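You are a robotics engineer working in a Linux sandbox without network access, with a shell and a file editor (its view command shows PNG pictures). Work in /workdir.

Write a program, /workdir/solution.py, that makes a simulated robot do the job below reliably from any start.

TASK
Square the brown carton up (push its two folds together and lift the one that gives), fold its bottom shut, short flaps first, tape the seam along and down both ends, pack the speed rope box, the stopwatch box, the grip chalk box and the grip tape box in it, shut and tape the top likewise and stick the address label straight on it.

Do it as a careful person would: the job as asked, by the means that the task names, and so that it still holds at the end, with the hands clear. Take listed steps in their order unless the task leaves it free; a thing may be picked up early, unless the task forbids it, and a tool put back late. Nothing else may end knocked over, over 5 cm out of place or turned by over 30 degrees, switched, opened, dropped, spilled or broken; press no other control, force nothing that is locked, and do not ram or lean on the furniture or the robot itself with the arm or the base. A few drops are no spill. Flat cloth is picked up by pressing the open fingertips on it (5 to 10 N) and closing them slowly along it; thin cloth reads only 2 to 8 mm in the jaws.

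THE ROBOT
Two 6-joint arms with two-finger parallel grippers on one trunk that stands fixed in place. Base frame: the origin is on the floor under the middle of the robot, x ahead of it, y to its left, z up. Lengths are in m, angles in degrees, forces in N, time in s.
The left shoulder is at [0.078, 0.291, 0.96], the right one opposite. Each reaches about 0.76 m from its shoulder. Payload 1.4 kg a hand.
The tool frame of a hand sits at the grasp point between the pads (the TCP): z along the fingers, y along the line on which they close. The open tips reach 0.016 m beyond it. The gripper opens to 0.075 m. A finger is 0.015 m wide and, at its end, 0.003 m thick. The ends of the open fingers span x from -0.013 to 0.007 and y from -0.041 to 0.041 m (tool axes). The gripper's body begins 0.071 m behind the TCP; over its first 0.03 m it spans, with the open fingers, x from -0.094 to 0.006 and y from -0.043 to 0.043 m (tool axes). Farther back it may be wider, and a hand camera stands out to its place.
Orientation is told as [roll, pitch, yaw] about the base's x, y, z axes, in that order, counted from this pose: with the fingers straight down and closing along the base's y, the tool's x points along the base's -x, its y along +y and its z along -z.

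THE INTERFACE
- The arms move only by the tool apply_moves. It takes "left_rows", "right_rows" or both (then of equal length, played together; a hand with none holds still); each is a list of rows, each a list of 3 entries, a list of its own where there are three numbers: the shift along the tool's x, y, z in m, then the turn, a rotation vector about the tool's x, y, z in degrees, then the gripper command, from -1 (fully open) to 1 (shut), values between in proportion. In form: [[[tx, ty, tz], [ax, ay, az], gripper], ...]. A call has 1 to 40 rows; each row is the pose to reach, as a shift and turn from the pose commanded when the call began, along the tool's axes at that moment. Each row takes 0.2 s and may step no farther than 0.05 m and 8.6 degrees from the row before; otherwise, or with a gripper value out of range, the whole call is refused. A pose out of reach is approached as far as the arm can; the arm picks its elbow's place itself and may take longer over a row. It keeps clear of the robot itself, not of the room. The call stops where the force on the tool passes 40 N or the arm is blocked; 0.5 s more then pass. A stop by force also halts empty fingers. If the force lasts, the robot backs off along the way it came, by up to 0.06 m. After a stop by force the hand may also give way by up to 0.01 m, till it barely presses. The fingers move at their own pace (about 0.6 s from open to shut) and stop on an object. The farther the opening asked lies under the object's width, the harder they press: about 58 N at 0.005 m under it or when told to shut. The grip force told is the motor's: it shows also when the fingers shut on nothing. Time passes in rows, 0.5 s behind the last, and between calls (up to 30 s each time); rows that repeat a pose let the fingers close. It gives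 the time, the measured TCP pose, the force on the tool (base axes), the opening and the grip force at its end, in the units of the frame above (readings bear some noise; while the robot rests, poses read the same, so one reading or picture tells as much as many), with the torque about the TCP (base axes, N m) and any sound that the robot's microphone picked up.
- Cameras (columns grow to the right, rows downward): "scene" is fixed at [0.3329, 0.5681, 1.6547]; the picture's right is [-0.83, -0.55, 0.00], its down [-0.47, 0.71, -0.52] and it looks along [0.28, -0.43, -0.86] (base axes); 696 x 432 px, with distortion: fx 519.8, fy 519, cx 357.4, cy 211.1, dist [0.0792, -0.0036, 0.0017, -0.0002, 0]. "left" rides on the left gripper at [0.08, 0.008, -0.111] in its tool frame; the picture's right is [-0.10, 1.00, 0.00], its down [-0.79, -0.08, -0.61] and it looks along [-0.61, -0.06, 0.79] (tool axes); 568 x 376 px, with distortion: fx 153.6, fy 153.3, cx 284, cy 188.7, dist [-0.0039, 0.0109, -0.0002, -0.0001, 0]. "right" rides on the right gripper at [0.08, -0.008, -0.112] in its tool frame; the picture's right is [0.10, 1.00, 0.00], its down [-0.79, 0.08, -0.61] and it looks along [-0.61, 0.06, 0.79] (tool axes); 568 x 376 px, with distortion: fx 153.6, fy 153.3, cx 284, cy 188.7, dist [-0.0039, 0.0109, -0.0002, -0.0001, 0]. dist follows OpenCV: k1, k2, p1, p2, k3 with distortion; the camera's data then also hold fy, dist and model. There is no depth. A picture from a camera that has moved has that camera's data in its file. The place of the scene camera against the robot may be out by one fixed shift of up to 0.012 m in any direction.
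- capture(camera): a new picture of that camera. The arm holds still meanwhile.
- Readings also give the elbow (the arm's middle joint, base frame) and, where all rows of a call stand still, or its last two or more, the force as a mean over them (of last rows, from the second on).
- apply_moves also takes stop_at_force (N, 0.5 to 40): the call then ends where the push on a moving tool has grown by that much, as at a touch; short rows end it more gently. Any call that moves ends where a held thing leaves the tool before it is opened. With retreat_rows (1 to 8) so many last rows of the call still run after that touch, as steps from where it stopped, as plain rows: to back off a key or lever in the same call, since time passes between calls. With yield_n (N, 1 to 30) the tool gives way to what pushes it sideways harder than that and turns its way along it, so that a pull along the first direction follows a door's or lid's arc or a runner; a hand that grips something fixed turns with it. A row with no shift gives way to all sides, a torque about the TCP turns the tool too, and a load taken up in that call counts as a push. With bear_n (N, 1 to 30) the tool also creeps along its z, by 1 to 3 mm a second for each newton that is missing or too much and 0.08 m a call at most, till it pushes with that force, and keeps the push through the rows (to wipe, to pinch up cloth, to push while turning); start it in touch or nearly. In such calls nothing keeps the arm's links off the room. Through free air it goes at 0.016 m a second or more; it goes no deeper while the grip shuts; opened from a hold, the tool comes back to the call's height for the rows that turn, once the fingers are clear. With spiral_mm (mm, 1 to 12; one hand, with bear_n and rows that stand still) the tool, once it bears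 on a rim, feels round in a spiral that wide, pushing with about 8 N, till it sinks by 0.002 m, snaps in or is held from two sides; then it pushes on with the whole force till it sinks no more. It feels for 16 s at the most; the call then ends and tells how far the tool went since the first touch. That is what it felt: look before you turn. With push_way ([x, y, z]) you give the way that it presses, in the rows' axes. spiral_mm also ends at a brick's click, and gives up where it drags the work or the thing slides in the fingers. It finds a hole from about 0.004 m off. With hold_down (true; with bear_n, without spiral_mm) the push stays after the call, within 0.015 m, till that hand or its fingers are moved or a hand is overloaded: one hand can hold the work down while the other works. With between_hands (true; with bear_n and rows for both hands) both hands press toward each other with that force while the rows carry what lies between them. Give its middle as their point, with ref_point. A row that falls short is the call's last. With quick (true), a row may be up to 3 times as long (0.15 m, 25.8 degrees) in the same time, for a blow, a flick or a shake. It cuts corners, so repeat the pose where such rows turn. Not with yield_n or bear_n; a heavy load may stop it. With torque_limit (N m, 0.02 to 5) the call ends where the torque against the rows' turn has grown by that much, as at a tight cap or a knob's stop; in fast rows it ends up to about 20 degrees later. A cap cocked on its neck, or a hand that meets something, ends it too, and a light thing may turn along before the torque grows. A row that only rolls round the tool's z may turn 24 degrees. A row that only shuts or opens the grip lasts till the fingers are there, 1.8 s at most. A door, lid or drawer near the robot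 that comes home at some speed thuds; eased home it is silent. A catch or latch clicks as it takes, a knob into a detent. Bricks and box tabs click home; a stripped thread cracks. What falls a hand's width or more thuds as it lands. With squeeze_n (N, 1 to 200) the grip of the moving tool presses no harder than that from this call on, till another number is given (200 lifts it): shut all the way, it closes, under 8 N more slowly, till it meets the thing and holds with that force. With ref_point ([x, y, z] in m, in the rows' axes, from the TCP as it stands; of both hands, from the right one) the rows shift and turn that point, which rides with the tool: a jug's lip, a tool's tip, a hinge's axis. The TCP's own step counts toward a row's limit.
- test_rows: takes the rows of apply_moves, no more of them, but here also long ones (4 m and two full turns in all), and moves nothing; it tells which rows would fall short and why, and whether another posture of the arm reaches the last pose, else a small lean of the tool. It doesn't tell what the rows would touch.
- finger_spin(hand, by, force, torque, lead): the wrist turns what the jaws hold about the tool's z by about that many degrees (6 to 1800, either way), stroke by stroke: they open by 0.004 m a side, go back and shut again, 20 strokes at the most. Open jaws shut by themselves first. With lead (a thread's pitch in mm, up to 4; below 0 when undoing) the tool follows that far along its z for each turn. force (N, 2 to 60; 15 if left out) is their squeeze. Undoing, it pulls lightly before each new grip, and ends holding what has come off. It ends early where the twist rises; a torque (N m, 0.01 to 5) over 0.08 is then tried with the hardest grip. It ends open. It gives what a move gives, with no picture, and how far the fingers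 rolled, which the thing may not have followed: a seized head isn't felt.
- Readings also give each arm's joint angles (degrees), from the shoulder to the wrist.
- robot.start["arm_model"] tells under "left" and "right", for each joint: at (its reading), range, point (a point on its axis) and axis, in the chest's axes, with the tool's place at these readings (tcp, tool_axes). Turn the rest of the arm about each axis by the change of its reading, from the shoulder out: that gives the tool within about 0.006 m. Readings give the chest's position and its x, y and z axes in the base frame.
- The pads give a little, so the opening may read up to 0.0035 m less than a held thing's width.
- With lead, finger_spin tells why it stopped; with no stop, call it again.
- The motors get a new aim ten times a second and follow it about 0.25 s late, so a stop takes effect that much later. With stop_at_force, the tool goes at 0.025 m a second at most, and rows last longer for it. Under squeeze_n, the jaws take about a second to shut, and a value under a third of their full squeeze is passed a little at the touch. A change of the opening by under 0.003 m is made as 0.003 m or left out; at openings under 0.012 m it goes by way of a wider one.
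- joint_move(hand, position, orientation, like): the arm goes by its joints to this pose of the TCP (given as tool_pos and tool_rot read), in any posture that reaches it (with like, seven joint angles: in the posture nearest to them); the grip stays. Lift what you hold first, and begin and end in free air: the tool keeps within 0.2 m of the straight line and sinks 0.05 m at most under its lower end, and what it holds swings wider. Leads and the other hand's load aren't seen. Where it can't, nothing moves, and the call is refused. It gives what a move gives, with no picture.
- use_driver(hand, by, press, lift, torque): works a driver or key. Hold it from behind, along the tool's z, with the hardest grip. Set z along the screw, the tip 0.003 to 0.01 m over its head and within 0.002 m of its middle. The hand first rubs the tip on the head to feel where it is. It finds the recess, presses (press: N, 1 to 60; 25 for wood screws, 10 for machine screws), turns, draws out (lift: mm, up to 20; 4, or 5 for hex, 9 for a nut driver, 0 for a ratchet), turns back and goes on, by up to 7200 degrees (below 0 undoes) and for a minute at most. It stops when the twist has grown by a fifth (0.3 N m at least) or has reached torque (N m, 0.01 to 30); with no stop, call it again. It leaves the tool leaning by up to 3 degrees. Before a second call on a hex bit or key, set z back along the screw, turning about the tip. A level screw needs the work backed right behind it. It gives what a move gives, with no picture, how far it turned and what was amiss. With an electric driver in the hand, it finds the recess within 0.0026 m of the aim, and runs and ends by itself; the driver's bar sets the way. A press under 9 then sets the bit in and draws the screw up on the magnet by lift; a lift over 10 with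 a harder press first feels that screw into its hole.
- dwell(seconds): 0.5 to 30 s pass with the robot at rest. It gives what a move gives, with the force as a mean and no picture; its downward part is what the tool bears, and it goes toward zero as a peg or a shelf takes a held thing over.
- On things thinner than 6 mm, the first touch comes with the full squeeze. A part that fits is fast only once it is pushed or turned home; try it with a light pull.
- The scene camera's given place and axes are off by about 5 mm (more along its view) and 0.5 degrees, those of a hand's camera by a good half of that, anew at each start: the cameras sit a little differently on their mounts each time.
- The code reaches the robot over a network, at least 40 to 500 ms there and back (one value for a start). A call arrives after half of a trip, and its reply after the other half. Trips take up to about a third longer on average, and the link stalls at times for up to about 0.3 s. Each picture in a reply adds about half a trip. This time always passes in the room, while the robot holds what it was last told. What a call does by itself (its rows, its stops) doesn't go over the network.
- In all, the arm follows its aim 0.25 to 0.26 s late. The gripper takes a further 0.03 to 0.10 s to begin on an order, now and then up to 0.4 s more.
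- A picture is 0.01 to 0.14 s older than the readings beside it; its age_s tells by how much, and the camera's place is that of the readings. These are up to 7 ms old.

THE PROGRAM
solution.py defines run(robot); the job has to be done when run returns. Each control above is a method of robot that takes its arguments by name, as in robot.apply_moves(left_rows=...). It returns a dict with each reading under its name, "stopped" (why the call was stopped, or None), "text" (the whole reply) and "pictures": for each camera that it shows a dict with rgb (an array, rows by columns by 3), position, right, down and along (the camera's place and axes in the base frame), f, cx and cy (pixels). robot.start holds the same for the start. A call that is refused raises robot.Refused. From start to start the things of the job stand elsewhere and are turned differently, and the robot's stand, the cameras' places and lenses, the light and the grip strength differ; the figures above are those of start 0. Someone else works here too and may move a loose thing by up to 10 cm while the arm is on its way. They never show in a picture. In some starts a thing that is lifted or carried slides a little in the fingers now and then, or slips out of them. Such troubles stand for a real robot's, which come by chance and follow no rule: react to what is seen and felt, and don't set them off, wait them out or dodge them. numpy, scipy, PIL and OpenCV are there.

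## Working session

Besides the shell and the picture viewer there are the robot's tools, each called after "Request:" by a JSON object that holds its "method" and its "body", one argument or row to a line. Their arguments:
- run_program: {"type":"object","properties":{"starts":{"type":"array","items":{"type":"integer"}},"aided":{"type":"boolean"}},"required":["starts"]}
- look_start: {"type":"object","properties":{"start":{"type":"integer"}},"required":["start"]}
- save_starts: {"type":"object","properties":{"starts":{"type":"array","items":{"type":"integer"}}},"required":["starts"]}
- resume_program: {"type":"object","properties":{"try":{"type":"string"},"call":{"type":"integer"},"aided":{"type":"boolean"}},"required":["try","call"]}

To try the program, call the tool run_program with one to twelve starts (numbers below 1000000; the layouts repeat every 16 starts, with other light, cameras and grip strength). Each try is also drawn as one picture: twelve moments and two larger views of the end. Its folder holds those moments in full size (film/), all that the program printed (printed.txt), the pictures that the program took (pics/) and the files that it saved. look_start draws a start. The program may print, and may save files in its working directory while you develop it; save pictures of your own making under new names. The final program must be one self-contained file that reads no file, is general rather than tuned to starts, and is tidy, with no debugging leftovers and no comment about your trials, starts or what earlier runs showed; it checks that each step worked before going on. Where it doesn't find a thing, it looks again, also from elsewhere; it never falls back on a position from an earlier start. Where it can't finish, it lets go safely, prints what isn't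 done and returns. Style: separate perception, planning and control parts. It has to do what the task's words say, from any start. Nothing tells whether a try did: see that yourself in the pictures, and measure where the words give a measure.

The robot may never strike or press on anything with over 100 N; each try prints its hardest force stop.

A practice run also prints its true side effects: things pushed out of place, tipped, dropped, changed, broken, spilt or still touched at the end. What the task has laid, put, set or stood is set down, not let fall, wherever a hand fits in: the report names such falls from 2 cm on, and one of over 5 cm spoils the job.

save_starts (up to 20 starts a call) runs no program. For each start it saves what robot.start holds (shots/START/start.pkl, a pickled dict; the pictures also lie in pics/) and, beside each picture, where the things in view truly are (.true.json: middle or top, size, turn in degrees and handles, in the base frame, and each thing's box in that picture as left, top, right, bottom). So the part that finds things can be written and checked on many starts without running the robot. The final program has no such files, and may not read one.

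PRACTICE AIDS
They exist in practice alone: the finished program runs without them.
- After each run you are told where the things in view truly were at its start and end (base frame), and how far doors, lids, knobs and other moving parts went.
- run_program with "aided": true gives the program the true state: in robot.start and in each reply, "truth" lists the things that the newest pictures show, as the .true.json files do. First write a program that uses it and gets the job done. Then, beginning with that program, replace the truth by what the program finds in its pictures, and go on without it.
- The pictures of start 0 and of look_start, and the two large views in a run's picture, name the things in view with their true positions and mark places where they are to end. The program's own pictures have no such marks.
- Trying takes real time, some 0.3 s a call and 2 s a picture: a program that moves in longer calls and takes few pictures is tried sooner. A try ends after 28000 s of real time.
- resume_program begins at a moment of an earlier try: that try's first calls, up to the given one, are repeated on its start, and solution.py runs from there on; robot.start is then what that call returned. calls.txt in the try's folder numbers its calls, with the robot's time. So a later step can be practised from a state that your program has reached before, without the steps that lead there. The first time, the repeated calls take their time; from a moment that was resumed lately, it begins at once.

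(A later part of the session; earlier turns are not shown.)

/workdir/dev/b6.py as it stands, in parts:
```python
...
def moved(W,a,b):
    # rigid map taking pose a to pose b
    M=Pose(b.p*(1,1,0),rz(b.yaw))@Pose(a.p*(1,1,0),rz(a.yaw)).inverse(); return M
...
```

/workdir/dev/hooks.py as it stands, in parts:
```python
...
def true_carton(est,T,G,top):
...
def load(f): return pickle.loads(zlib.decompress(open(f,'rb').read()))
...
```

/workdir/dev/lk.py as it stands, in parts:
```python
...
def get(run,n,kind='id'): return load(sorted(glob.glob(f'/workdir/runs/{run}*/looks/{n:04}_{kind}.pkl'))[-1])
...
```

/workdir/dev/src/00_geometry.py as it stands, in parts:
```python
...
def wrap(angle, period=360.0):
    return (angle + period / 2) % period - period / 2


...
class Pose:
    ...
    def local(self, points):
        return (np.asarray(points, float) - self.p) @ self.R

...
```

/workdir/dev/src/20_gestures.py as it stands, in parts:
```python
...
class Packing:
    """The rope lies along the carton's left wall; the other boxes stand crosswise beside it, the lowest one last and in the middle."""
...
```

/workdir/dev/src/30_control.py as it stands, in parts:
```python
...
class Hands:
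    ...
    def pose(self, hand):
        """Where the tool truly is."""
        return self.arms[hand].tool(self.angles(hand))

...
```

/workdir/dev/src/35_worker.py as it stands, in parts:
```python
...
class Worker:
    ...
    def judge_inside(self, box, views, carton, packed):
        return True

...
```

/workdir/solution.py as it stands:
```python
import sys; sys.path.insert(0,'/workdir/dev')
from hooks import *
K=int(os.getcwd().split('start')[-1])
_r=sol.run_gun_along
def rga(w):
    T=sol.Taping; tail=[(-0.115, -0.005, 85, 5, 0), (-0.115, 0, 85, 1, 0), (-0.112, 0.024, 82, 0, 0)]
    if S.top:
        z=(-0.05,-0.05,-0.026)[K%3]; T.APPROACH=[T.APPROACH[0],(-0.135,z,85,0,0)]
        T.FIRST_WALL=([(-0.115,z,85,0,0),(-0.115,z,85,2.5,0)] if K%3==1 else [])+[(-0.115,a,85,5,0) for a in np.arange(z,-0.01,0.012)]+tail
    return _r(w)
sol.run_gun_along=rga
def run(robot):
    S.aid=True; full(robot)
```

```bash
cd /workdir; cat dev/src/08_seeing.py dev/src/12_tracking.py
```

```text
# =====================================================================================
# Perception: colours, edges, and fitting a model to pictures
# =====================================================================================

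# Hue and its tolerance, then the ranges of saturation and brightness, all relative to the colour of the table.
COLOURS = {"card": (-51, 17, (0.17, 0.44), (-1.15, 9)), "tape": (-58, 12, (0.47, 9), (-1.6, 9)),
           "orange": (-42, 22, (0.24, 9), (-1.6, 9)), "red": (-2, 14, (0.35, 9), (-1.8, 9)),
           "purple": (63, 17, (0.18, 9), (-2.2, 9)), "blue": (132, 20, (0.18, 9), (-2.2, 9)),
           "green": (211, 10, (0.22, 9), (-2.2, 9)), "mat": (195, 8, (0.2, 0.85), (-2, 9)),
           "white": (0, 400, (-1, 0.15), (0.12, 9)), "dark": (0, 400, (-1, 0.3), (-9, -0.55)),
           "drawing": (-45, 25, (0.13, 9), (-2, 0.3))}
PRINTED = [colour for colour, _ in Box.KINDS.values()]
DAB = cv2.getStructuringElement(cv2.MORPH_ELLIPSE, (9, 9))


def within(values, low, high, blur):
    return np.clip(0.5 + np.minimum(values - low, high - values) / blur, 0, 1)


def tints(rgb):
    """Red and blue against green, and brightness, on a logarithmic scale."""
    r, g, b = np.moveaxis(np.log(np.asarray(rgb, np.float32) + 8), -1, 0)
    return np.stack([r - g, b - g, (r + g + b) / 3], -1)


def sample(image, pixels, outside=0.0):
    flat = np.ascontiguousarray(pixels.reshape(len(pixels), -1, 2), np.float32)
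    values = cv2.remap(image, flat, None, cv2.INTER_LINEAR, borderValue=(outside,) * 4)
    return values.reshape(pixels.shape[:-1] + image.shape[2:])


class View(Camera):
    """A picture with its camera, and with what the robot itself covers in it."""

    STEP = 4

    def __init__(self, picture, name):
        super().__init__(picture)
        self.name, self.rgb = name, np.ascontiguousarray(picture["rgb"], np.uint8)
        self.hidden = np.zeros(self.rgb.shape[:2], bool)
        self.angles, self.clear_to, self.neutral, self.cache = None, None, vec(-0.08, -0.02, 4.9), {}

    def coarse_rays(self):
        if "rays" not in self.cache:
            rows, columns = self.hidden.shape
            pixels = np.stack(np.meshgrid(np.arange(2, columns, self.STEP), np.arange(2, rows, self.STEP)), -1)
            self.cache["rays"] = self.bearings(pixels).reshape(*pixels.shape[:2], 3)
        return self.cache["rays"] @ self.pose.R.T

    def mark_robot(self, balls):
        rays, centres, radii = self.coarse_rays(), balls[:, :3] - self.pose.p, balls[:, 3]
        along = rays @ centres.T
        covered = (along > 0) & ((centres ** 2).sum(1) - along ** 2 < radii ** 2)
        self.clear_to = np.where(self.hidden, np.float32(0), self.in_full(np.where(covered, along - radii, 9).min(-1)))
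        self.clear_to = self.behind([TRUNK]).clear_to

    def in_full(self, depth):
        return cv2.resize(cv2.erode(depth.astype(np.float32), np.ones((3, 3), np.uint8)), self.hidden.shape[::-1],
                          interpolation=cv2.INTER_NEAREST)

    def behind(self, blocks):
        """This view with what these blocks cover taken as unseen."""
        rays, view = self.coarse_rays(), copy.copy(self)
        depth = Blocks(blocks).hits(self.pose.p, rays.reshape(-1, 3)).min(0, initial=9).reshape(rays.shape[:2])
        view.clear_to = np.minimum(self.clear_to, self.in_full(depth))
        return view

    def shows(self, points, pixels=None):
        """Which of these points lie in the picture and are not covered."""
        pixels = self.project(points) if pixels is None else pixels
        return sample(self.clear_to, pixels) > np.linalg.norm(points - self.pose.p, axis=-1)

    def table_tints(self):
        rays = self.coarse_rays()
        points = self.pose.p + rays * ((TABLE - self.pose.p[2]) / np.minimum(rays[..., 2:], -1e-3))
        found = tints(self.rgb[2::self.STEP, 2::self.STEP])
        pale = np.hypot(found[..., 0] + 0.08, found[..., 1] + 0.02) < 0.16
        return found[pale & (abs(points[..., :2] - (0.54, -0.05)) < (0.14, 0.55)).all(-1) & self.shows(points)]

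    def balance(self, neutral):
        """Takes over the camera's colour of the table, at the brightness that the table has in this picture."""
        table = self.table_tints()
        self.neutral, self.cache = np.r_[neutral[:2], np.median(table[:, 2]) if len(table) > 150 else neutral[2]], {}

    def tint(self):
        if "tint" not in self.cache:
            self.cache["tint"] = tints(cv2.GaussianBlur(self.rgb, (0, 0), 0.6)) - self.neutral.astype(np.float32)
        return self.cache["tint"]

    def likeness(self, material):
        """From 0 to 1, how much each pixel looks like this material."""
        if material not in self.cache:
            red, blue, brightness = np.moveaxis(self.tint(), -1, 0)
            hue, tolerance, saturations, brightnesses = COLOURS[material]
            tolerance = tolerance + 22 * (self.rgb.max(-1) > 244)
            like = (within(wrap(np.degrees(np.arctan2(blue, red)) - hue), -tolerance, tolerance, 8)
                    * within(np.hypot(red, blue), *saturations, 0.08)
                    * within(brightness, *brightnesses, 0.25)).astype(np.float32)
            self.cache[material] = cv2.morphologyEx(like, cv2.MORPH_CLOSE, DAB) if material in PRINTED else like
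        return self.cache[material]


def all_lines(blocks):
    return np.vstack([block.lines() for block in blocks])


class Edges:
    """Short pieces of a model's edges in one view, each with the picture's edges that lie across its normal."""

    PEAKS = 4

    def __init__(self, view, blocks, others, reach):
        self.view, lines = view, all_lines(blocks)
        counts = np.linalg.norm(lines[:, 1] - lines[:, 0], axis=1) * view.K[0, 0] / np.linalg.norm(lines.mean(1) - view.pose.p, axis=1)
        counts = np.where(counts < 2.5, 0, np.ceil(np.minimum(counts, 150) / 11)).astype(int)
        self.line = np.repeat(np.arange(len(lines)), counts)
        self.share = np.concatenate([(np.arange(n) + 0.5) / n for n in counts])
        self.points = self.on(lines)
        along = (lines[self.line, 1] - lines[self.line, 0]) / counts[self.line, None] * 0.3
        self.pixels = view.project(self.points)
        self.tangent = view.project(self.points + along) - self.pixels
        length = np.linalg.norm(self.tangent, axis=1) + 1e-9
        self.normal = self.tangent[:, ::-1] * (-1, 1) / length[:, None]
        self.offsets, self.weights = np.zeros((2, len(self.line), self.PEAKS))
        self.gradient = np.zeros((len(self.line), 3))
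        self.keep((length > 0.7) & (length < 20))
        if len(self.line):
            self.keep(view.shows(self.points[:, None], self.pixels[:, None] + vec(-3, 0, 3)[:, None] * self.normal[:, None]).all(1))
        sides = self.visible_sides(blocks, others) if len(self.line) else None
        if len(self.line):
            self.gradient = np.stack([((view.project(self.points + 1e-4 * axis) - self.pixels) * self.normal).sum(1) / 1e-4
                                      for axis in np.eye(3)], 1)
            self.measure(sides, reach)

    def on(self, lines):
        return lines[self.line, 0] + self.share[:, None] * (lines[self.line, 1] - lines[self.line, 0])

    def keep(self, which):
        for name in ("line", "share", "points", "pixels", "tangent", "normal", "offsets", "weights", "gradient"):
            setattr(self, name, getattr(self, name)[which])

    def visible_sides(self, blocks, others):
        """Drops hidden pieces and seams within a plane; returns the materials on the two sides of the others."""
        view, scene = self.view, Blocks(blocks + others)
        rays = self.points - view.pose.p
        distance = np.linalg.norm(rays, axis=1)
        seen = scene.hits(view.pose.p, rays / distance[:, None]).min(0) > distance - 0.002
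        self.keep(seen)
        if not seen.any():
            return None
        own = {block.material for block in blocks}
        kinds = np.array([block.material if block.material in own else "" for block in blocks + others])
        materials, normals, spots = [], [], []
        for side in (-0.8, 0.8):
            rays = view.bearings(self.pixels + side * self.normal) @ view.pose.R.T
            hits = scene.hits(view.pose.p, rays)
            block, depth = hits.argmin(0), hits.min(0)
            spots.append(view.pose.p + rays * np.minimum(depth, 9)[:, None])
            local = np.einsum("nj,njk->nk", spots[-1] - scene.p[block, 0], scene.R[block])
            normals.append(scene.R[block, :, (abs(local) - scene.half[block, 0]).argmax(1)])
            materials.append(np.where(depth < 9, kinds[block], ""))
        flush = (abs((normals[0] * normals[1]).sum(1)) > 0.97) & (abs(((spots[0] - spots[1]) * normals[0]).sum(1)) < 0.003)
        real = (materials[0] != materials[1]) | (~flush & (materials[0] != ""))
        self.keep(real)
        return materials[0][real], materials[1][real]

    def measure(self, sides, reach):
        """Finds the strongest edges across each piece, weighted by how well the colours beside them fit."""
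        half = int(np.clip(reach * np.median(np.linalg.norm(self.gradient, axis=1)), 3, 25)) + 3
        steps = np.arange(-half, half + 0.1, 0.5)
        grid = (self.pixels[:, None, None] + steps[:, None, None] * self.normal[:, None, None]
                + vec(-1.2, -0.4, 0.4, 1.2)[:, None] * self.tangent[:, None, None])
        profile = sample(self.view.tint(), grid).mean(2)
        slope = np.linalg.norm(profile[:, 2:] - profile[:, :-2], axis=-1)[:, 4:-4]
        middle, before, after = slope[:, 1:-1], slope[:, :-2], slope[:, 2:]
        weights = np.where((middle > before) & (middle >= after), middle ** 2 / (middle ** 2 + 0.04 ** 2), 0)
        offsets = steps[6:-6] + 0.25 * np.clip((after - before) / (2 * middle - before - after + 1e-9), -1, 1)
        clear = self.view.shows(self.points[:, None, None], grid).all(2)
        weights *= clear[:, :-12] & clear[:, 12:]
        for material in set(np.concatenate(sides)) - {""}:
            likeness = sample(self.view.likeness(material), grid).mean(2)
            beside = [(likeness[:, :-12] + likeness[:, 2:-10]) / 2, (likeness[:, 10:-2] + likeness[:, 12:]) / 2]
            least = 0.5 if material in PRINTED else 0.15
            for own, other, like in zip(sides, sides[::-1], beside):
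                weights[own == material] *= least + (1 - least) * like[own == material]
                weights[(own != material) & (other == material)] *= 1 - 0.85 * like[(own != material) & (other == material)]
        best = np.argsort(-weights, axis=1)[:, :self.PEAKS]
        self.offsets, self.weights = np.take_along_axis(offsets, best, 1), np.take_along_axis(weights, best, 1)


def match_edges(shifts, offsets, weights, blur):
    """For pieces shifted along their normals: how well each is matched, and the offset that draws it."""
    nearness = weights * np.exp(-0.5 * ((shifts[..., None] - offsets) / blur) ** 2)
    matched = nearness.sum(-1)
    return matched, (nearness * offsets).sum(-1) / (matched + 1e-9)


def fit(vary, spread, views, others=(), reach=0.012, rounds=2):
    """The thing vary(x) that best fits the edges in the views, for x about as large as `spread`.

    It carries `support` (the share of its edges that were found), `score` and the uncertainty of x (`doubt`)."""
    x, spread, rng = np.zeros(len(spread)), np.asarray(spread, float), np.random.default_rng(0)
    for turn in range(rounds):
        blocks = vary(*x).blocks()
        edges = [Edges(view, blocks, list(others), reach / (1 + turn)) for view in views]
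        lines = all_lines(blocks)
        motions = [(all_lines(vary(*(x + 0.01 * step)).blocks()) - lines) * 100 for step in np.diag(spread)]
        J = np.vstack([np.stack([(e.gradient * e.on(motion)).sum(1) for motion in motions], 1) for e in edges])
        offsets, weights = np.vstack([e.offsets for e in edges]), np.vstack([e.weights for e in edges])
        tries = rng.normal(size=(1 if turn else 16, len(x))) * (0 if turn else 0.7)
        tries[0] = 0
        for blur in (1.2, 1.0, 0.8, 0.8, 0.8) if turn else (3, 2.4, 2, 1.6, 1.3, 1.0, 1.0, 0.8, 0.8):
            matched, drawn = match_edges(tries @ J.T, offsets, weights, blur)
            weight = matched / (matched + 0.15) / blur ** 2 / 3
            normal = np.einsum("sm,mi,mj->sij", weight, J, J, optimize=True) + np.eye(len(x))
            tries = np.linalg.solve(normal, ((weight * drawn) @ J - x / spread)[..., None])[..., 0]
        scores = (np.log(1 + matched / 0.15) - 0.5).sum(1) / 3 - 0.5 * ((tries + x / spread) ** 2).sum(1)
        best = scores.argmax()
        x = x + spread * tries[best]
    return vary(*x).but(support=np.minimum(matched[best], 1).sum() / (len(J) + 5), score=scores[best], pieces=len(J),
                        doubt=spread * np.sqrt(np.diag(np.linalg.inv(normal[best]))))


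def search(thing, views, extent, turns, places=3, each=4):
    """Guesses at which the thing's colours fill its shape, within this extent (x, y) about its pose and among these turns.

    Yields some guesses for each of the best places."""
    cell, layer = 0.005, 0.025
    parts = [(b.material, b.inner_points(0.012) - thing.pose.p * (1, 1, 0)) for b in thing.marks()]
    reach = int(max(np.linalg.norm(points[:, :2], axis=1).max() for _, points in parts) / cell) + 2
    xs, ys = [np.arange(-int(half / cell) - reach, int(half / cell) + reach + 1) * cell for half in extent]
    plane = np.stack(np.meshgrid(xs, ys, [0], indexing="ij"), -1)[:, :, 0] + thing.pose.p * (1, 1, 0)
    slices = {}
    for material, points in parts:
        for level in set(np.round(points[:, 2] / layer)):
            slices.setdefault((material, level), []).append(points[np.round(points[:, 2] / layer) == level])
    scores = np.zeros((len(turns), len(xs) - 2 * reach, len(ys) - 2 * reach))
    for (material, _), points in slices.items():
        points = np.vstack(points)
        level, votes, seen = plane + Z * points[:, 2].mean(), 0, 0
        for view in views:
            pixels = view.project(level)
            shows = view.shows(level, pixels)
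            votes, seen = votes + shows * sample(view.likeness(material), pixels), seen + shows
        votes = ((votes + 0.1) / (seen + 1)).astype(np.float32)
        for k, turn in enumerate(turns):
            cells = np.round((points @ rz(turn).T)[:, :2] / cell).astype(int) + reach
            stamp = np.zeros((2 * reach + 1, 2 * reach + 1), np.float32)
            np.add.at(stamp, tuple(cells.T), 1)
            scores[k] += cv2.matchTemplate(votes, stamp, cv2.TM_CCORR)
    scores /= sum(len(points) for _, points in parts)
    for _ in range(places):
        guesses, around = [], np.unravel_index(scores.argmax(), scores.shape)[1:]
        for _ in range(each):
            k, i, j = np.unravel_index(scores.argmax(), scores.shape)
            guesses.append(thing.varied(xs[i + reach], ys[j + reach], turns[k]).but(filled=scores[k, i, j]))
            scores[abs(np.array(turns) - turns[k]) < 16, max(i - 3, 0):i + 4, max(j - 3, 0):j + 4] = 0
        scores[:, max(around[0] - 12, 0):around[0] + 13, max(around[1] - 12, 0):around[1] + 13] = 0
        yield guesses


def hulls(things):
    return [block for thing in things for block in thing.hull()]


def find(thing, views, extent, turns, known=(), each=4):
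    """The thing where the views show it, within an extent about its pose and at one of these turns from it; or None."""
    others = hulls(known)
    for guesses in search(thing, [view.behind(others) for view in views], extent, turns, each=each):
        best = max((fit(guess.varied, (0.008, 0.008, 8), views, others, 0.014) for guess in guesses), key=lambda t: t.score)
        best = max(best, fit(best.varied, (0.014, 0.014, 10), views, others, 0.022), key=lambda t: t.score)
        if best.support > thing.SUPPORT:
            return best
    return None


# =====================================================================================
# Perception: following the things through the job
# =====================================================================================

def by_score(thing):
    return thing.score


def recognise(guesses, views, known, extent=0.12, turns=30):
    """The best fit at one of the guesses or within an extent about the first; None if the views do not bear it out."""
    others = hulls(known)
    fits = [fit(guess.varied, (0.008, 0.008, 5), views, others, 0.016) for guess in guesses]
    for k, form in enumerate([guesses[0]] + guesses[0].other_forms()):
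        found = find(form, views, (extent, extent), np.arange(-turns, turns + 1, 6), known, each=2)
        fits += [found.but(score=found.score - 2 * k)] if found else []
    best = max(fits, key=by_score)
    return best if best.support > best.SUPPORT else None


def edge_score(blocks, views, others):
    """How well the views bear out the edges of these blocks, just where they are."""
    edges = [Edges(view, blocks, others, 0.004) for view in views]
    offsets, weights = np.vstack([e.offsets for e in edges]), np.vstack([e.weights for e in edges])
    matched = match_edges(np.zeros(len(offsets)), offsets, weights, 1.3)[0]
    return (np.log(1 + matched / 0.15) - 0.5).sum() / 3


def fit_carton(carton, views, known, flaps):
    """The carton with its shear and these upper flaps as the views show them. Each flap has a range of angles."""
    others = hulls(known)
    for wall, (low, high) in flaps.items():
        rest = others + [block for k, block in enumerate(carton.blocks()) if k != 4 + wall]
        carton = carton.folded({wall: max(np.arange(low, high + 1, 5), key=lambda angle: edge_score([carton.flap(wall, angle)], views, rest)
                                          - min(abs(angle - carton.upper[wall]) / 15, 2))})

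    def vary(x, y, yaw, shear, *bends):
        bent = carton.folded({wall: carton.upper[wall] + bend for wall, bend in zip(flaps, bends)})
        return bent.sheared(carton.shear + shear, 3).varied(x, y, yaw)

    return fit(vary, (0.004, 0.004, 2, 3) + (4,) * len(flaps), views, others, 0.01)


def fit_in_hand(thing, tool, views, others):
    """A thing, given in the tool's frame, where it has slid to between the jaws."""
    def vary(x, y, z, *turn):
        return thing.but(pose=tool @ Pose((x, y, z), rotation(turn)) @ thing.pose)

    found = fit(vary, (0.005, 0.001, 0.005, 1, 6, 1), views, others, 0.016)
    return found.but(pose=tool.inverse() @ found.pose)


def tape_track(carton, stretch):
    """Points across the tape's way (rows), from the near end wall (below -0.103) over the top to the far one, and their normals."""
    along, across = np.meshgrid(np.arange(*stretch, 0.005), (-0.058, -0.045, -0.008, 0.008, 0.045, 0.058), indexing="ij")
    down = np.maximum(0, abs(along) - 0.103)
    points = np.stack([np.clip(along, -0.103, 0.103), across, 0.05 - down], -1)
    return carton.pose.at(points), np.where(down[:, :1] > 0, np.sign(along[:, :1]) * X, Z) @ carton.pose.R.T
```

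```bash
cd /workdir; cat dev/hooks.py; cat dev/f5.py dev/f7.py dev/lk.py
```

```text
"""tracing, checkpoints and truth for real runs. solution.py: from hooks import *; def run(robot): full(robot)"""
import sys,zlib,inspect,traceback; sys.path.insert(0,'/workdir/dev')
from dk import *
from sv import gauge
from scipy.optimize import least_squares
class S: n=0; TR={}; G=Pose(FREE); top=False; depth=0; w=None; aid=False; log=None; looks=0; verbose=False
def say(*a):
    if S.log is None: S.log=open('trace.txt','a')
    print(*a,file=S.log,flush=True)
def note(o):
    for t in o.get('truth',[]): S.TR[t['name'].replace('brown carton','C')]=dict(t,n=S.n)
_call=Hands.call
def call(s,control,**k):
    try: o=_call(s,control,**k)
    except s.robot.Refused as e: S.n+=1; say('   !! REFUSED',S.n,control,e); raise
    S.n+=1; note(o)
    extra=[l for l in o["text"].split("\n") if l and not l.startswith(('left_','right_','chest','clock','taken','stops so far')) and 'joints allow' not in l]
    if extra or o.get('stopped'): say('   !!',S.n,control,o.get('stopped'),str(extra)[:300])
    if control=='apply_moves':
        f=sys._getframe(1)
        while f and not f.f_code.co_filename.endswith('40_skills.py'): f=f.f_back
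        who=f'{f.f_code.co_name}:{f.f_lineno}' if f else '?'
        with open('moves.txt','a') as g:
            print(S.n,f"{s.reading['clock']:.0f}s",who,*[f"{h[0]} lag{np.round(s.lag(h)*1e3).astype(int)} F{np.round(s.exerted(h)).astype(int)} w{s.opening(h)*1e3:.1f}" for h in HANDS if h+'_rows' in k],brief(),file=g)
    return o
Hands.call=call
def fresh(): return {k:t for k,t in S.TR.items() if t['n']==S.n}
def true_gun_in_hand(w):
    t=fresh().get('red tape gun'); c=w and w.cargo.get('right')
    if not t or not c or c.name!='tape gun': return None
    tool=w.hands.pose('right'); P=tool@c.thing.pose; a,b=P.local(S.G.at(t['centre'])),P.local(S.G.at(t['handles'][0])); d=a-b
    return c.thing.but(pose=c.thing.pose@Pose((a[0]+0.002,0,a[2]-0.002),ry(-atand(d[2],d[0]))))
def gun_text():
    g=true_gun_in_hand(S.w)
    if not g: return ''
    d=GUN_TAPING_GRASP@g.pose if abs(g.pose.R[1,1]-GUN_TAPING_GRASP.R[1,1])<1 else GUN_CARRYING_GRASP@g.pose
    return f" gun{np.round((d.at(GUN_TAPING_GRASP.p)-GUN_TAPING_GRASP.p)*1e3).astype(int)} r{rotvec(d.R)[1]:.0f} t{fresh()['red tape gun']['tilt']} "
def brief():
    T=fresh(); c=T.get('C')
    l=T.get('address label'); l=f"label{l['centre']} y{l['yaw']} t{l['tilt']} " if l and S.top and S.w and ('address label' in S.w.things or 'label' in str(inspect.stack(0)[4:9])) else ''
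    return '| '+l+gun_text()+(f"{c['centre']} y{c['yaw']:.0f} t{c['tilt']} " if c else '')+' '.join(f"{''.join(w[0] for w in k.split()[1:])}={t['now']:.0f}" for k,t in sorted(T.items()) if 'now' in t and (('top' in k)==S.top or k=='C left wall'))
WALL={'right':0,'back':1,'left':2,'front':3}
def true_carton(est,T,G,top):
    if top: est=Carton(est.pose@Pose(FREE,ry(180)),180-est.shear)
    fl=[(WALL[k.split()[1]],1 if 'bottom' in k else -1,t) for k,t in T.items() if k.startswith('C ') and k.endswith('flap')]
    if len(fl)<2: return None
    sh=[t['now'] if 'back' not in k else 180-t['now'] for k,t in T.items() if k.startswith('C ') and k.endswith('wall')]
    shear=max(3.4,np.mean(sh)) if sh else est.shear
    def res(x,R0):
        c=Carton(Pose(est.pose.p+x[:3],rotation(x[3:]*500)@R0),shear); r=[]
        for w,e,t in fl:
            h=c.hinge(w); r+=[*(h.at(Z*c.HINGE[w]*(e-1))-G.at(t['pivot'])),*(0.05*(-e*h.R[:,0]-G.R@t['axis']))]
        return r
    best=min(((least_squares(res,np.zeros(6),args=(R0,)),R0) for R0 in (est.pose.R,rx(90)@est.pose.R,ry(90)@est.pose.R)),key=lambda a:a[0].cost); x,R0=best[0].x,best[1]
    up=[np.nan]*4; lo=[np.nan]*4
    for w,e,t in fl: (up if e>0 else lo)[w]=t['now']
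    c=Carton(Pose(est.pose.p+x[:3],rotation(x[3:]*500)@R0),shear,up,lo)
    if top: m=lambda a:[a[2],a[1],a[0],a[3]]; c=Carton(c.pose@Pose(FREE,ry(180)),180-shear,m(lo),m(up))
    return c.but(res=np.sqrt(2*best[0].cost/len(fl)))
def true_thing(name,est,T,G,top):
    if name=='carton': return true_carton(est,T,G,top)
    t=T.get({'tape gun':'red tape gun','label feeder':'address label'}.get(name,name))
    if t is None: return None
    P=G@Pose(t['centre'],rz(t['yaw']))
    if name=='label feeder': P=P@Pose(FREE,rz(90))@Pose((0.044,0,-0.0385))
    if name=='address label': P=P@Pose(FREE,rz(90))
    if name in Box.KINDS or name=='address label':
        if abs(wrap(P.yaw-est.pose.yaw))>90: P=P@Pose(FREE,rz(180))
    if name in Box.KINDS:
        size=Box.KINDS[name][1]; est=est.but(size=size[[0,2,1]] if 60<t['tilt']<120 else size)
    return est.but(pose=P,tilt=t['tilt'])
def tell(t):
    s=f"({t.pose.p[0]:.3f},{t.pose.p[1]:.3f},{t.pose.p[2]:.3f}) y{t.pose.yaw:.0f}"
    if isinstance(t,Carton): s+=f" zz{t.pose.R[2,2]:.1f} sh{t.shear:.0f} up["+' '.join(f'{a:.0f}' for a in t.upper)+']'
    return s
def compare(f,t):
    if t is None: return 'no truth'
    d=(f.pose.p-t.pose.p)*1e3; r=rotvec(f.pose.R@t.pose.R.T); s=f"ERR {d[0]:.0f},{d[1]:.0f},{d[2]:.0f} y{r[2]:.1f} t{np.hypot(*r[:2]):.0f}"
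    if isinstance(f,Carton): s+=f" sh{f.shear-t.shear:.0f} up["+' '.join(f'{a-b:.0f}' for a,b in zip(f.upper,t.upper))+']'
    elif t.tilt: s+=f' TILT {t.tilt}'
    if isinstance(f,Box) and f.size[1]!=t.size[1]: s+=' WRONGFORM'
    return s
def dump(kind,*a):
    os.makedirs('looks',exist_ok=True)
    def strip(o):
        if isinstance(o,View): o=copy.copy(o); o.cache={}
        return [strip(x) for x in o] if type(o) is list else o
    open(f'looks/{S.n:04}_{kind}.pkl','wb').write(zlib.compress(pickle.dumps(([strip(x) for x in a],fresh_all(),S.G,S.top)),1))
def fresh_all(): return {k:t for k,t in S.TR.items() if t['n']>=S.moved}
S.moved=0
_send=Hands.send
def send(s,*a):
    try: return _send(s,*a)
    finally:
        if any(s.push[h].any() for h in HANDS) or S.w and (S.w.cargo or S.w.pinching): S.moved=S.n
Hands.send=send
def load(f): return pickle.loads(zlib.decompress(open(f,'rb').read()))
_identify=Worker.identify
def identify(w,name,guesses,views,*a):
    t0=time.process_time(); f=_identify(w,name,guesses,views,*a); dump('id',name,list(guesses),views,*a)
    T=fresh_all(); t=true_thing(name,f or guesses[0],T,S.G,S.top)
    say(' '*S.depth+f"  ~{S.n} {name} {len(views)}v",'NOT FOUND' if f is None else f"{tell(f)} sup{f.support:.2f} {compare(f,t)}",f'{time.process_time()-t0:.1f}s','' if f or not t else 'true '+tell(t))
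    if S.aid and t is not None:
        g=f or guesses[0]
        if name=='carton': t=t.but(upper=tuple(b if np.isnan(a) else min(a,90) for a,b in zip(t.upper,g.upper)),lower=g.lower,pose=g.put(*t.pose.p[:2],g.pose.yaw-rotvec(g.pose.R@t.pose.R.T)[2]).pose)
        return t
    return f
Worker.identify=identify
_cargo=Worker.check_cargo
def check_cargo(w,hand,views):
    c=w.cargo[hand]; tool=w.hands.pose(hand); before=c.thing; dump('cargo',c.name,c.thing,tool,views,w.in_sight(c.name))
    try:
        g=_cargo(w,hand,views); t=S.aid and true_gun_in_hand(w)
        if t: say('      true gun vs fit',np.round(c.thing.pose.local(t.pose.p)*1e3),np.round(rotvec(c.thing.pose.R.T@t.pose.R))); c.thing=t; g=c.grasp
        return g
    finally:
        t=fresh_all().get({'tape gun':'red tape gun'}.get(c.name,c.name)); d=c.thing.pose.p-before.pose.p
        say(' '*S.depth+f"  ~{S.n} cargo {c.name} moved {np.round(d*1e3)} {np.round(rotvec(c.thing.pose.R@before.pose.R.T))} sup{getattr(c.thing,'support',0):.2f}",
            '' if not t else f"ERR(tool) {np.round((c.thing.pose.p-tool.local(S.G.at(t['centre'])))*1e3)} tilt {t['tilt']} mine {math.degrees(math.acos(np.clip((tool@c.thing.pose).R[2,2],-1,1))):.0f}")
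Worker.check_cargo=check_cargo
for _n in ('judge_tape','judge_inside'):
    def _w(f,n):
        def g(w,*a):
            dump(n,*a); r=f(w,*a); say(' '*S.depth+f'  ~{S.n} {n}',r); return r
        return g
    if hasattr(Worker,_n): setattr(Worker,_n,_w(getattr(Worker,_n),_n))
_stock=Worker.stock
def stock(w,views):
    dump('stock',views,w.hands.arms); _stock(w,views)
    pickle.dump(w.lens,open('lens.pkl','wb')); W=w.things
    if 'C' in S.TR:
        o=things(S.TR); o['tape gun']=o.get('gun'); o['label feeder']=o.get('feeder'); N_=[n for n in ['carton','tape gun',*Box.KINDS] if W.get(n) and o.get(n)]
        S.G=gauge([W[n] for n in N_],[o[n] for n in N_])
        for n,f in W.items(): say('   ',n,f and tell(f),compare(f,true_thing(n,f,S.TR,S.G,False)) if f and o.get(n) else '')
Worker.stock=stock
def checkpoint(w,name):
    H=w.hands; keep=H.robot,H.reading,w.lens; H.robot=None; H.reading={k:v for k,v in H.reading.items() if k not in('pictures','truth')}; w.lens=None
    with open('states.pkl','ab') as f: pickle.dump((S.n,name,pickle.dumps((w,S.TR,S.G,S.top,S.moved))),f)
    H.robot,H.reading,w.lens=keep
def traced(f,name):
    @functools.wraps(f)
    def g(w,*a,**k):
        checkpoint(w,name); say(' '*S.depth+f"{S.n} {w.hands.reading['clock']:.0f}s {name}",*[x if isinstance(x,(str,int)) else tell(x) for x in a if isinstance(x,(str,int,Thing))]); S.depth+=1
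        try: return f(w,*a,**k)
        except Failed as e: say(' '*S.depth+f'{S.n} FAILED in {name}: {e}'); raise
        finally: S.depth-=1
    return g
QUIET={'spring_back','holding_force','mat_front','mat_right','glide_poses','box_at','look_at_flaps','sealing_place','tumbling_place','take_by_the_sides','leave_the_sides','bring'}
for n,f in list(sol.__dict__.items()):
    if inspect.isfunction(f) and f.__code__.co_filename.endswith('40_skills.py') and f.__code__.co_varnames[:1]==('worker',) and n not in QUIET and not n.endswith('_needs'):
        sol.__dict__[n]=globals()[n]=traced(f,n)
for n in ('recover','finish','survey'): setattr(Worker,n,traced(getattr(Worker,n),n))
sol.STEPS=tuple((a,getattr(sol,f.__name__,None) or getattr(Worker,f.__name__)) for a,f in sol.STEPS)
_turned=sol.turn_over
def _print(*a): say('   PRINT',*a)
sol.print=lambda *a:(print(*a),_print(*a))
_to=sol.turned_over
def _turned_over(c):
    if sys._getframe(1).f_code.co_name=='turn_over': S.top=True
    return _to(c)
sol.turned_over=_turned_over
def restore(run,n,name=None):
    d=sorted(glob.glob(f'/workdir/runs/{run}*'))[-1]; f=open(d+'/states.pkl','rb')
    while True:
        k,nm,b=pickle.load(f)
        if k==n and name in(None,nm): break
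    w,S.TR,S.G,S.top,S.moved=pickle.loads(b); S.n=n; S.w=w; w.lens=pickle.load(open(d+'/lens.pkl','rb'))
    return w
def resume(robot,run,n,name=None):
    w=restore(run,n,name); H=w.hands; H.robot=robot; pickle.dump(w.lens,open('lens.pkl','wb'))
    if 'left_tool_pos' in robot.start:
        gap=max(H.read_pose(h).gap(Pose(robot.start[h+'_tool_pos'],from_rpy(*robot.start[h+'_tool_rot'])))[0] for h in HANDS)
        assert gap<0.004,f'wrong call {gap}'
    return w
def steps(w,first=0,last=99,before=None):
    try:
        if before: before()
        for what,step in sol.STEPS[first:last]: step(w)
        print('DONE')
    except (Failed,w.hands.robot.Refused) as e: sol.print('STOPPED',e); return
    except Exception: say(traceback.format_exc()); raise
    if last>=len(sol.STEPS): w.finish()
    else: checkpoint(w,'end'); say(S.n,'end')
def begin(robot):
    note(robot.start); S.w=Worker(robot); return S.w
def full(robot,last=99): steps(begin(robot),0,last)
from hooks import *
def packed(run,n,name=None):
    w=restore(run,n,name); c=true_carton(w.carton,S.TR,S.G,True)
    print(run,n,'est',tell(w.carton),'true',tell(c))
    for k in Box.KINDS:
        t=S.TR.get(k)
        if t and t['n']>=n-8: print('   ',k,t['n'],np.round(c.pose.local(S.G.at(t['centre']))*1e3),'yaw',round(wrap(t['yaw']+S.G.yaw-c.pose.yaw,180)),'tilt',t['tilt'])
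if __name__=='__main__':
    for k,n in ((2,433),(4,576),(6,430),(7,445),(9,462)): packed(f'102_start{k}',n,'part_boxes')
    packed('101_start0',457,'part_boxes')
from lk import *
ims=[]
for f in sorted(glob.glob('/workdir/runs/102_start[57]/looks/*judge_inside.pkl')):
    (box,views,c,packed),T,G,top=load(f); v=views[0]; im=cv2.resize(v.rgb,None,fx=3,fy=3,interpolation=cv2.INTER_CUBIC)
    draw(v,box.blocks(),im); ims.append(cut(v,im,np.vstack([b.corners() for b in c.blocks()[:4]]),size=340))
tile(ims,'/workdir/v/a.png',4)
"""lk.py run n [n..]: draws the true (green) and the found (yellow) thing in the views of a look"""
from hooks import *
def get(run,n,kind='id'): return load(sorted(glob.glob(f'/workdir/runs/{run}*/looks/{n:04}_{kind}.pkl'))[-1])
def complete(t,g):
    if t is not None and isinstance(t,Carton): t=t.but(upper=tuple(b if np.isnan(a) else a for a,b in zip(t.upper,g.upper)),lower=tuple(b if np.isnan(a) else a for a,b in zip(t.lower,g.lower)))
    return t
if __name__=='__main__':
    ims=[]
    for n in map(int,sys.argv[2:]):
        (name,guesses,views,known,*a),T,G,top=get(sys.argv[1],n)
        f=_f=sys.modules['hooks']._identify(None,name,guesses,views,known,*a); t=complete(true_thing(name,f or guesses[0],T,G,top),guesses[0])
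        print(n,name,f and (tell(f),round(f.support,2),compare(f,t)),t and tell(t))
        for v in views[-2:]:
            im=cv2.resize(v.rgb,None,fx=3,fy=3,interpolation=cv2.INTER_CUBIC)
            if f: draw(v,f.blocks(),im)
            elif t: draw(v,t.blocks(),im,col=(0,255,0))
            ims.append(cut(v,im,(t or f or guesses[0]).corners(),size=480))
    tile(ims,'/workdir/v/a.png',min(len(ims),4 if len(ims)>6 else 3 if len(ims)>4 else 2))
```

```bash
cd /workdir/dev; export OMP_NUM_THREADS=1 OPENBLAS_NUM_THREADS=1; cat > f8.py <<'E'
from lk import *
for f in sorted(glob.glob('/workdir/runs/10[12]_start*/looks/*judge_inside.pkl')):
    (box,views,c,packed),T,G,top=load(f)
    t=true_carton(c,T,G,True)
    s=f.split('/')[3]+' '+f.split('/')[-1][:4]+' '+box.name.split()[1][:5]
    if t is None: print(s,'no carton truth'); continue
    d=c.pose.local(t.pose.p)*1e3
    s+=f' carton moved({d[0]:.0f},{d[1]:.0f},y{wrap(t.pose.yaw-c.pose.yaw):.0f})'
    for k in Packing.ORDER:
        b=T.get(k)
        if b and (k==box.name or k in packed):
            p=t.pose.local(G.at(b['centre']))*1e3
            s+=f" | {k.split()[-2][:5]} {p[0]:.0f},{p[1]:.0f},{p[2]:.0f} y{wrap(b['yaw']+G.yaw-t.pose.yaw-(0 if 'rope' in k else 90),180):.0f} t{b['tilt']}"
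    print(s)
E
python f8.py
```

```text
102_start2 0360 rope carton moved(0,18,y0) | rope -4,39,-25 y-1 t0
102_start2 0391 chalk carton moved(-0,-0,y0) | rope -4,39,-25 y-1 t0 | chalk 33,-21,-25 y-0 t0
102_start2 0609 tape carton moved(8,-16,y5) | rope -1,47,-25 y-2 t0 | chalk 46,-22,-25 y-1 t0 | tape -14,-25,-27 y-5 t6
102_start4 0491 rope carton moved(0,15,y-0) | rope -11,37,-25 y-1 t0
102_start4 0548 chalk carton moved(-0,0,y-0) | rope -10,38,-25 y-0 t0 | chalk 33,-25,-25 y1 t0
102_start4 0640 tape carton moved(8,-5,y1) | rope -12,39,-25 y-1 t0 | chalk 51,-25,-25 y-2 t0 | tape -3,-27,-10 y2 t28
102_start4 0834 box carton moved(-0,-0,y0) | rope -11,45,-25 y0 t0 | chalk 51,-27,-25 y0 t0 | tape 1,-26,-30 y0 t0 | stopw -3,-21,4 y-1 t4
102_start5 0356 rope carton moved(-0,7,y-1) | rope -11,51,-25 y-1 t0
102_start5 0386 chalk carton moved(-0,-0,y-0) | rope -11,51,-25 y-1 t0 | chalk 36,-20,-25 y0 t0
102_start5 0421 tape carton moved(-0,-0,y-0) | rope -11,52,-25 y-0 t0 | chalk 68,-21,-25 y-1 t0 | tape -68,-24,-26 y2 t0
102_start5 0450 box carton moved(-0,0,y0) | rope -11,52,-25 y-0 t0 | chalk 68,-21,-25 y-1 t0 | tape -68,-24,-26 y2 t0 | stopw -3,-23,-30 y1 t4
102_start6 0374 rope carton moved(-0,15,y1) | rope -10,39,-25 y-0 t0
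102_start6 0403 chalk carton moved(-0,0,y0) | rope -9,40,-25 y-0 t0 | chalk 36,-20,-25 y1 t0
102_start6 0492 tape carton moved(16,-6,y3) | rope -12,42,-25 y0 t0 | chalk 43,-21,-25 y-2 t0 | tape -14,-25,-8 y0 t25
102_start6 0577 box carton moved(4,0,y-0) | rope -13,45,-25 y-0 t0 | chalk 44,-21,-25 y-3 t0 | tape -14,-25,-27 y-0 t6 | stopw -5,-24,6 y1 t1
102_start7 0389 rope carton moved(0,17,y-0) | rope -7,41,-25 y-0 t0
102_start7 0418 chalk carton moved(-0,0,y0) | rope -7,41,-25 y-0 t0 | chalk 35,-19,-25 y-0 t0
102_start7 0566 tape carton moved(10,-0,y0) | rope -6,45,-25 y0 t0 | chalk 53,-19,-25 y-1 t0 | tape -1,-25,-28 y-1 t4
102_start7 0598 box carton moved(0,-0,y0) | rope -6,45,-25 y0 t0 | chalk 53,-19,-25 y-1 t0 | tape -1,-25,-28 y-1 t4 | stopw -2,-21,6 y1 t2
102_start9 0388 rope carton moved(-0,16,y-0) | rope -6,40,-25 y-0 t0
102_start9 0435 chalk carton moved(-0,-0,y0) | rope -6,40,-25 y-0 t0 | chalk 35,-21,-25 y1 t0
102_start9 0580 tape carton moved(-2,-10,y5) | rope -4,45,-25 y0 t0 | chalk 67,-27,-25 y-8 t0 | tape 0,-28,-28 y-5 t4
102_start9 0611 box carton moved(-0,-0,y-0) | rope -4,45,-25 y0 t0 | chalk 67,-27,-25 y-8 t0 | tape -2,-28,-28 y-3 t4 | stopw -4,-22,6 y0 t1
```

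```bash
cd /workdir/dev; cat src/25_planning.py
```

```text
# =====================================================================================
# Planning: places, grasps, viewpoints and routes
# =====================================================================================

HOME, PARK, HIGH = vec(5, 10, 85, 65, 90, 0), vec(-15, 10, 85, 65, 90, 0), vec(0, 5, 70, 60, 90, 0)
LOOKOUTS = [vec(*posture) for posture in itertools.product((-15, 0, 15, 30), (-10, 12, 35), (65, 85, 105), (25, 55, 80), (60, 90, 120), (0,))]
LOOKOUTS += [vec(*posture) for posture in itertools.product((-5, 5, 15), (45,), (55,), (30, 55), (60, 90), (-80,))]
SIDE_ZONE = Block(Pose((0.5, -0.855, TABLE)), (1.0, 0.4, 0.15))
NOTHING = np.zeros((0, 4))


def clearance(balls, obstacles):
    return (obstacles.distances(balls[:, :3]) - balls[:, 3]).min(initial=1.0)


def apart(first, second):
    """The gap between two arms' balls. The robot keeps a wide berth about its upper arms."""
    radii = [balls[:, 3] + 0.04 * (np.arange(len(balls)) >= len(balls) - 5) for balls in (first, second)]
    return (np.linalg.norm(first[:, None, :3] - second[:, :3], axis=-1) - radii[0][:, None] - radii[1]).min()


class Limb:
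    """An arm as it stands, with its jaws' opening and the balls, in the tool's frame, of what it carries."""

    def __init__(self, arm, angles, jaws, cargo=NOTHING):
        self.arm, self.angles, self.jaws, self.cargo = arm, angles, jaws, cargo

    def at(self, angles):
        return Limb(self.arm, angles, self.jaws, self.cargo)

    def balls(self):
        return np.vstack([placed(self.cargo, self.arm.tool(self.angles)), arm_balls(self.arm, self.angles, self.jaws)])

    def ways_off(self):
        """Postures above this one."""
        tool = self.arm.tool(self.angles)
        shifts = (0.05 * Z, 0.12 * Z, 0.04 * Z - 0.06 * tool.R[:, 2])
        postures = [self.arm.solve(self.arm.eased(tool + shift)) for shift in shifts]
        return [posture for posture in postures if self.arm.margin(posture) > 0]


class Planner:
    """Plans among the things as they were last seen. An ease of 1 is comfortable, one of 0 only just possible."""

    def __init__(self, arms, things):
        self.arms, self.things = arms, things

    def others(self, *names):
        return [thing for name, thing in self.things.items() if thing and name not in names + ("mat",)]

    def obstacles(self, *without):
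        return Blocks([SIDE_ZONE] + hulls(self.others(*without)))

    def table(self):
        return Blocks([Block(self.things["mat"].pose @ Pose((0.5 - MAT_SIZE[0] / 2, 0, -0.1)), (1, 2, 0.2))])

    def overhang(self, thing):
        """What it counts against a place that the thing stands out over the table's front edge, or the carton over the mat."""
        local = self.things["mat"].pose.local(thing.footing())[:, :2]
        off_table, off_mat = (-local[:, 0] - MAT_SIZE[0] / 2).max(), (abs(local) - MAT_SIZE[:2] / 2).max()
        return max(0, off_table - 0.03) / 0.03 + np.clip(off_mat - 0.03, 0, 0.05) / 0.25 * isinstance(thing, Carton)

    def ease(self, name, shapes, moments, enough=-9.0):
        """The ease with which these shapes of a thing, and the hands at these moments, fit in; gives up under `enough`."""
        obstacles, table = self.obstacles(name), self.table()
        worst = min([1.0] + [clearance(thing_balls(shape), obstacles) / 0.012 for shape in shapes])
        for moment in moments:
            bodies = []
            for hand, way in moment.items():
                arm = self.arms[hand]
                pose = arm.eased(way.pose, 8) if way.loose else way.pose
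                angles = arm.solve(pose)
                worst = min(worst, arm.margin(angles) / 8, 1 - pose.gap(way.pose)[1] / 40)
                if worst < enough or angles is None:
                    return worst
                bodies.append(arm_balls(arm, angles, WIDE if way.jaws is None else way.jaws))
                worst = min(worst, clearance(bodies[-1], obstacles) / 0.012, clearance(bodies[-1][2 * len(FINGER_BALLS):], table) / 0.012)
            if len(bodies) == 2:
                worst = min(worst, apart(*bodies) / 0.012)
        return worst

    def merit(self, name, thing, needs, enough=-9.0):
        """How good the thing's place is for needs(thing), which gives shapes and moments."""
        overhang = self.overhang(thing)
        return -9.0 if 1 - overhang < enough else self.ease(name, *needs(thing), enough + overhang) - overhang

    def station(self, name, wish, needs, turns=(0,), reach=0.12):
        """The thing at the best place near the wished one."""
        steps = np.arange(-reach, reach + 1e-6, 0.015)
        best, best_score = wish, -9.0
        for cost, *change in sorted((math.hypot(x, y) / 0.3 + abs(turn) / 70, x, y, turn) for x in steps for y in steps for turn in turns):
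            if 1 - cost < best_score:
                break
            score = self.merit(name, wish.varied(*change), needs, best_score + cost) - cost
            if score > best_score:
                best, best_score = wish.varied(*change), score
        return best

    def glide(self, name, thing, goal, *hindrances, detours=True):
        """Poses by which a thing slides to its goal without touching the others, and the clearance that it keeps."""
        obstacles = Blocks([SIDE_ZONE] + hulls(self.others(name) + list(hindrances)))
        balls = placed(thing_balls(thing), thing.pose.inverse())
        wanted = min(0.012, *(clearance(placed(balls, pose), obstacles) - 0.002 for pose in (thing.pose, goal.pose)))

        def room(path):
            poses = [a.blend(b, t) for a, b in zip([thing.pose] + path, path) for t in np.linspace(0.1, 1, 10)]
            return min(wanted, *(clearance(placed(balls, pose), obstacles) for pose in poses))

        bends = sorted(itertools.product((-0.1, -0.05, 0, 0.05), (-0.1, -0.05, 0, 0.05, 0.1), (0.1, 0.5, 0.9)), key=lambda d: math.hypot(*d[:2]))
        halfway = (thing.pose.p + goal.pose.p) / 2
        path = [goal.pose]
        if detours and room(path) < wanted:
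            path = max([path] + [[Pose(halfway + (x, y, 0), thing.pose.blend(goal.pose, t).R), goal.pose] for x, y, t in bends], key=room)
        return path, room(path)

    def box_holds(self, name):
        """The ways to take hold of a box where it lies, best first: score, hand and grasp."""
        box, holds = self.things[name], []
        for cost, grasp, opening in box_holds(box):
            if holds and 1 - cost < holds[0][0] - 0.4:
                break
            for hand in HANDS:
                way = Way(box.pose @ grasp, opening)
                score = self.ease(name, [], [{hand: way}], enough=0.2)
                if score > 0.2:
                    holds = sorted(holds + [(score - cost, hand, Way(grasp, opening))], key=lambda hold: -hold[0])
        return holds

    def drag(self, name, spot):
        """The hand, its touch and the goal for drawing a box toward a spot; None if there is no way."""
        box, mat = self.things[name], self.things["mat"]
        step = [] if box.on_the_mat() else [mat.but(pose=mat.pose + 0.015 * Z)]

        def worth(there, cost, hand, touch):
            return self.ease(name, [], [{hand: Way(there.pose @ touch, SHUT)}], enough=-1) - cost

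        def far(there):
            outreach = min(np.linalg.norm((there.pose.p - arm.base.p)[:2]) for arm in self.arms.values())
            return np.linalg.norm(there.pose.p - spot.pose.p) + 4 * max(0, outreach - 0.58)

        touches = [(cost, hand, touch) for hand, arm in self.arms.items() for cost, touch in box_drags(arm, box)
                   if arm.reaches(box.pose @ touch) > 1]
        touches = sorted(touches, key=lambda touch: -worth(box, *touch))[:12]
        goals = [box.varied(length * cosd(way), length * sind(way), 0) for way in range(0, 360, 15) for length in (0.02, 0.04, 0.07, 0.1)]
        for goal in sorted(goals, key=far):
            if not touches or far(goal) > far(box) - 0.008:
                return None
            path, room = self.glide(name, box, goal, *step, detours=False)
            if room > min(0.002, self.glide(name, box, box, *step, detours=False)[1] - 0.001):
                best = max(touches, key=lambda touch: min(worth(box, *touch), worth(goal, *touch)))
                if worth(goal, *best) > min(worth(box, *touches[0]), -0.6) - 0.3 > -2.2:
                    return *best[1:], goal

    def route(self, limb, goal, other):
        """The postures by which an arm gets to its goal, and by how much it keeps more than the wanted clearance."""
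        obstacles, table, beside, arm = self.obstacles(), self.table(), other.balls(), limb.arm

        def room(angles):
            balls = limb.at(angles).balls()
            return min(clearance(balls, obstacles), clearance(balls, table), apart(balls, beside) + 0.005, (arm.margin(angles) + 3) / 100)

        ends = [(arm.tool(angles).p, room(angles) - 0.004) for angles in (limb.angles, goal)]

        @functools.cache
        def slack(a, b):
            postures = np.linspace(nodes[a], nodes[b], 2 + int(abs(nodes[a] - nodes[b]).max() / 3))[1:]
            return min(room(q) - min(0.025, *(least + 0.1 * np.linalg.norm(arm.tool(q).p - p) for p, least in ends)) for q in postures)

        nodes, stages = [limb.angles, goal], []
        for postures in (limb.ways_off(), [HOME, PARK, HIGH], limb.at(goal).ways_off()):
            stages.append([()] + [(len(nodes) + k,) for k in range(len(postures))])
            nodes += postures
        paths = sorted(((0, *sum(vias, ()), 1) for vias in itertools.product(*stages)),
                       key=lambda path: sum(abs(nodes[a] - nodes[b]) @ (2, 2, 1.5, 1, 1, 0.5) + 5 for a, b in zip(path, path[1:])))
        best = None
        for path in paths:
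            least = min(slack(a, b) for a, b in zip(path, path[1:]))
            if best is None or least > best[1]:
                best = [nodes[k] for k in path[1:]], least
            if least >= 0:
                break
        return best

    def routes(self, limbs, goals):
        """The hands' routes in the order in which they are best taken, and their least slack."""
        best = None
        for order in itertools.permutations(goals):
            now, plan, least = dict(limbs), [], 1.0
            for hand in order:
                postures, slack = self.route(now[hand], goals[hand], now[OTHER[hand]])
                now[hand], least = now[hand].at(goals[hand]), min(least, slack)
                plan.append((hand, postures))
            if best is None or least > best[1]:
                best = plan, least
            if least >= 0:
                break
        return best

    def lookout(self, limb, other, lens, points, hiding, seen_from, facing=None):
        """The posture that shows these points best, past the hiding blocks and from elsewhere than the places seen from.

        They may be of a surface that is facing some way."""
        arm, lens, beside, hiding = limb.arm, copy.copy(lens), other.balls(), Blocks(hiding)

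        def worth(angles):
            lens.pose = arm.tool(angles) @ arm.mount
            rays = points - lens.pose.p
            distances = np.linalg.norm(rays, axis=1)
            rays, centres = rays / distances[:, None], beside[:, :3] - lens.pose.p
            along = rays @ centres.T
            behind_arm = ((centres ** 2).sum(1) - along ** 2 < beside[:, 3] ** 2) & (along > 0) & (along < distances[:, None])
            seen = lens.shows(points) & ~behind_arm.any(1) & (hiding.hits(lens.pose.p, rays).min(0, initial=9) > distances)
            novelty = min([1.0] + [np.linalg.norm(lens.pose.p - place) / 0.2 for place in seen_from])
            fullness = np.minimum(1, 0.25 / distances) * (1 if facing is None else np.maximum(0, -rays @ facing))
            return (seen * fullness).mean() * (0.2 + 0.8 * novelty) - abs(angles - limb.angles).max() / 600

        obstacles, table = self.obstacles(), self.table()
        for angles in sorted(LOOKOUTS + [limb.angles], key=worth, reverse=True):
            balls = limb.at(angles).balls()
            if angles is limb.angles or min(clearance(balls, obstacles), clearance(balls, table) - 0.03, apart(balls, beside),
                                            arm.margin(angles) / 200) > 0.04:
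                return angles
```

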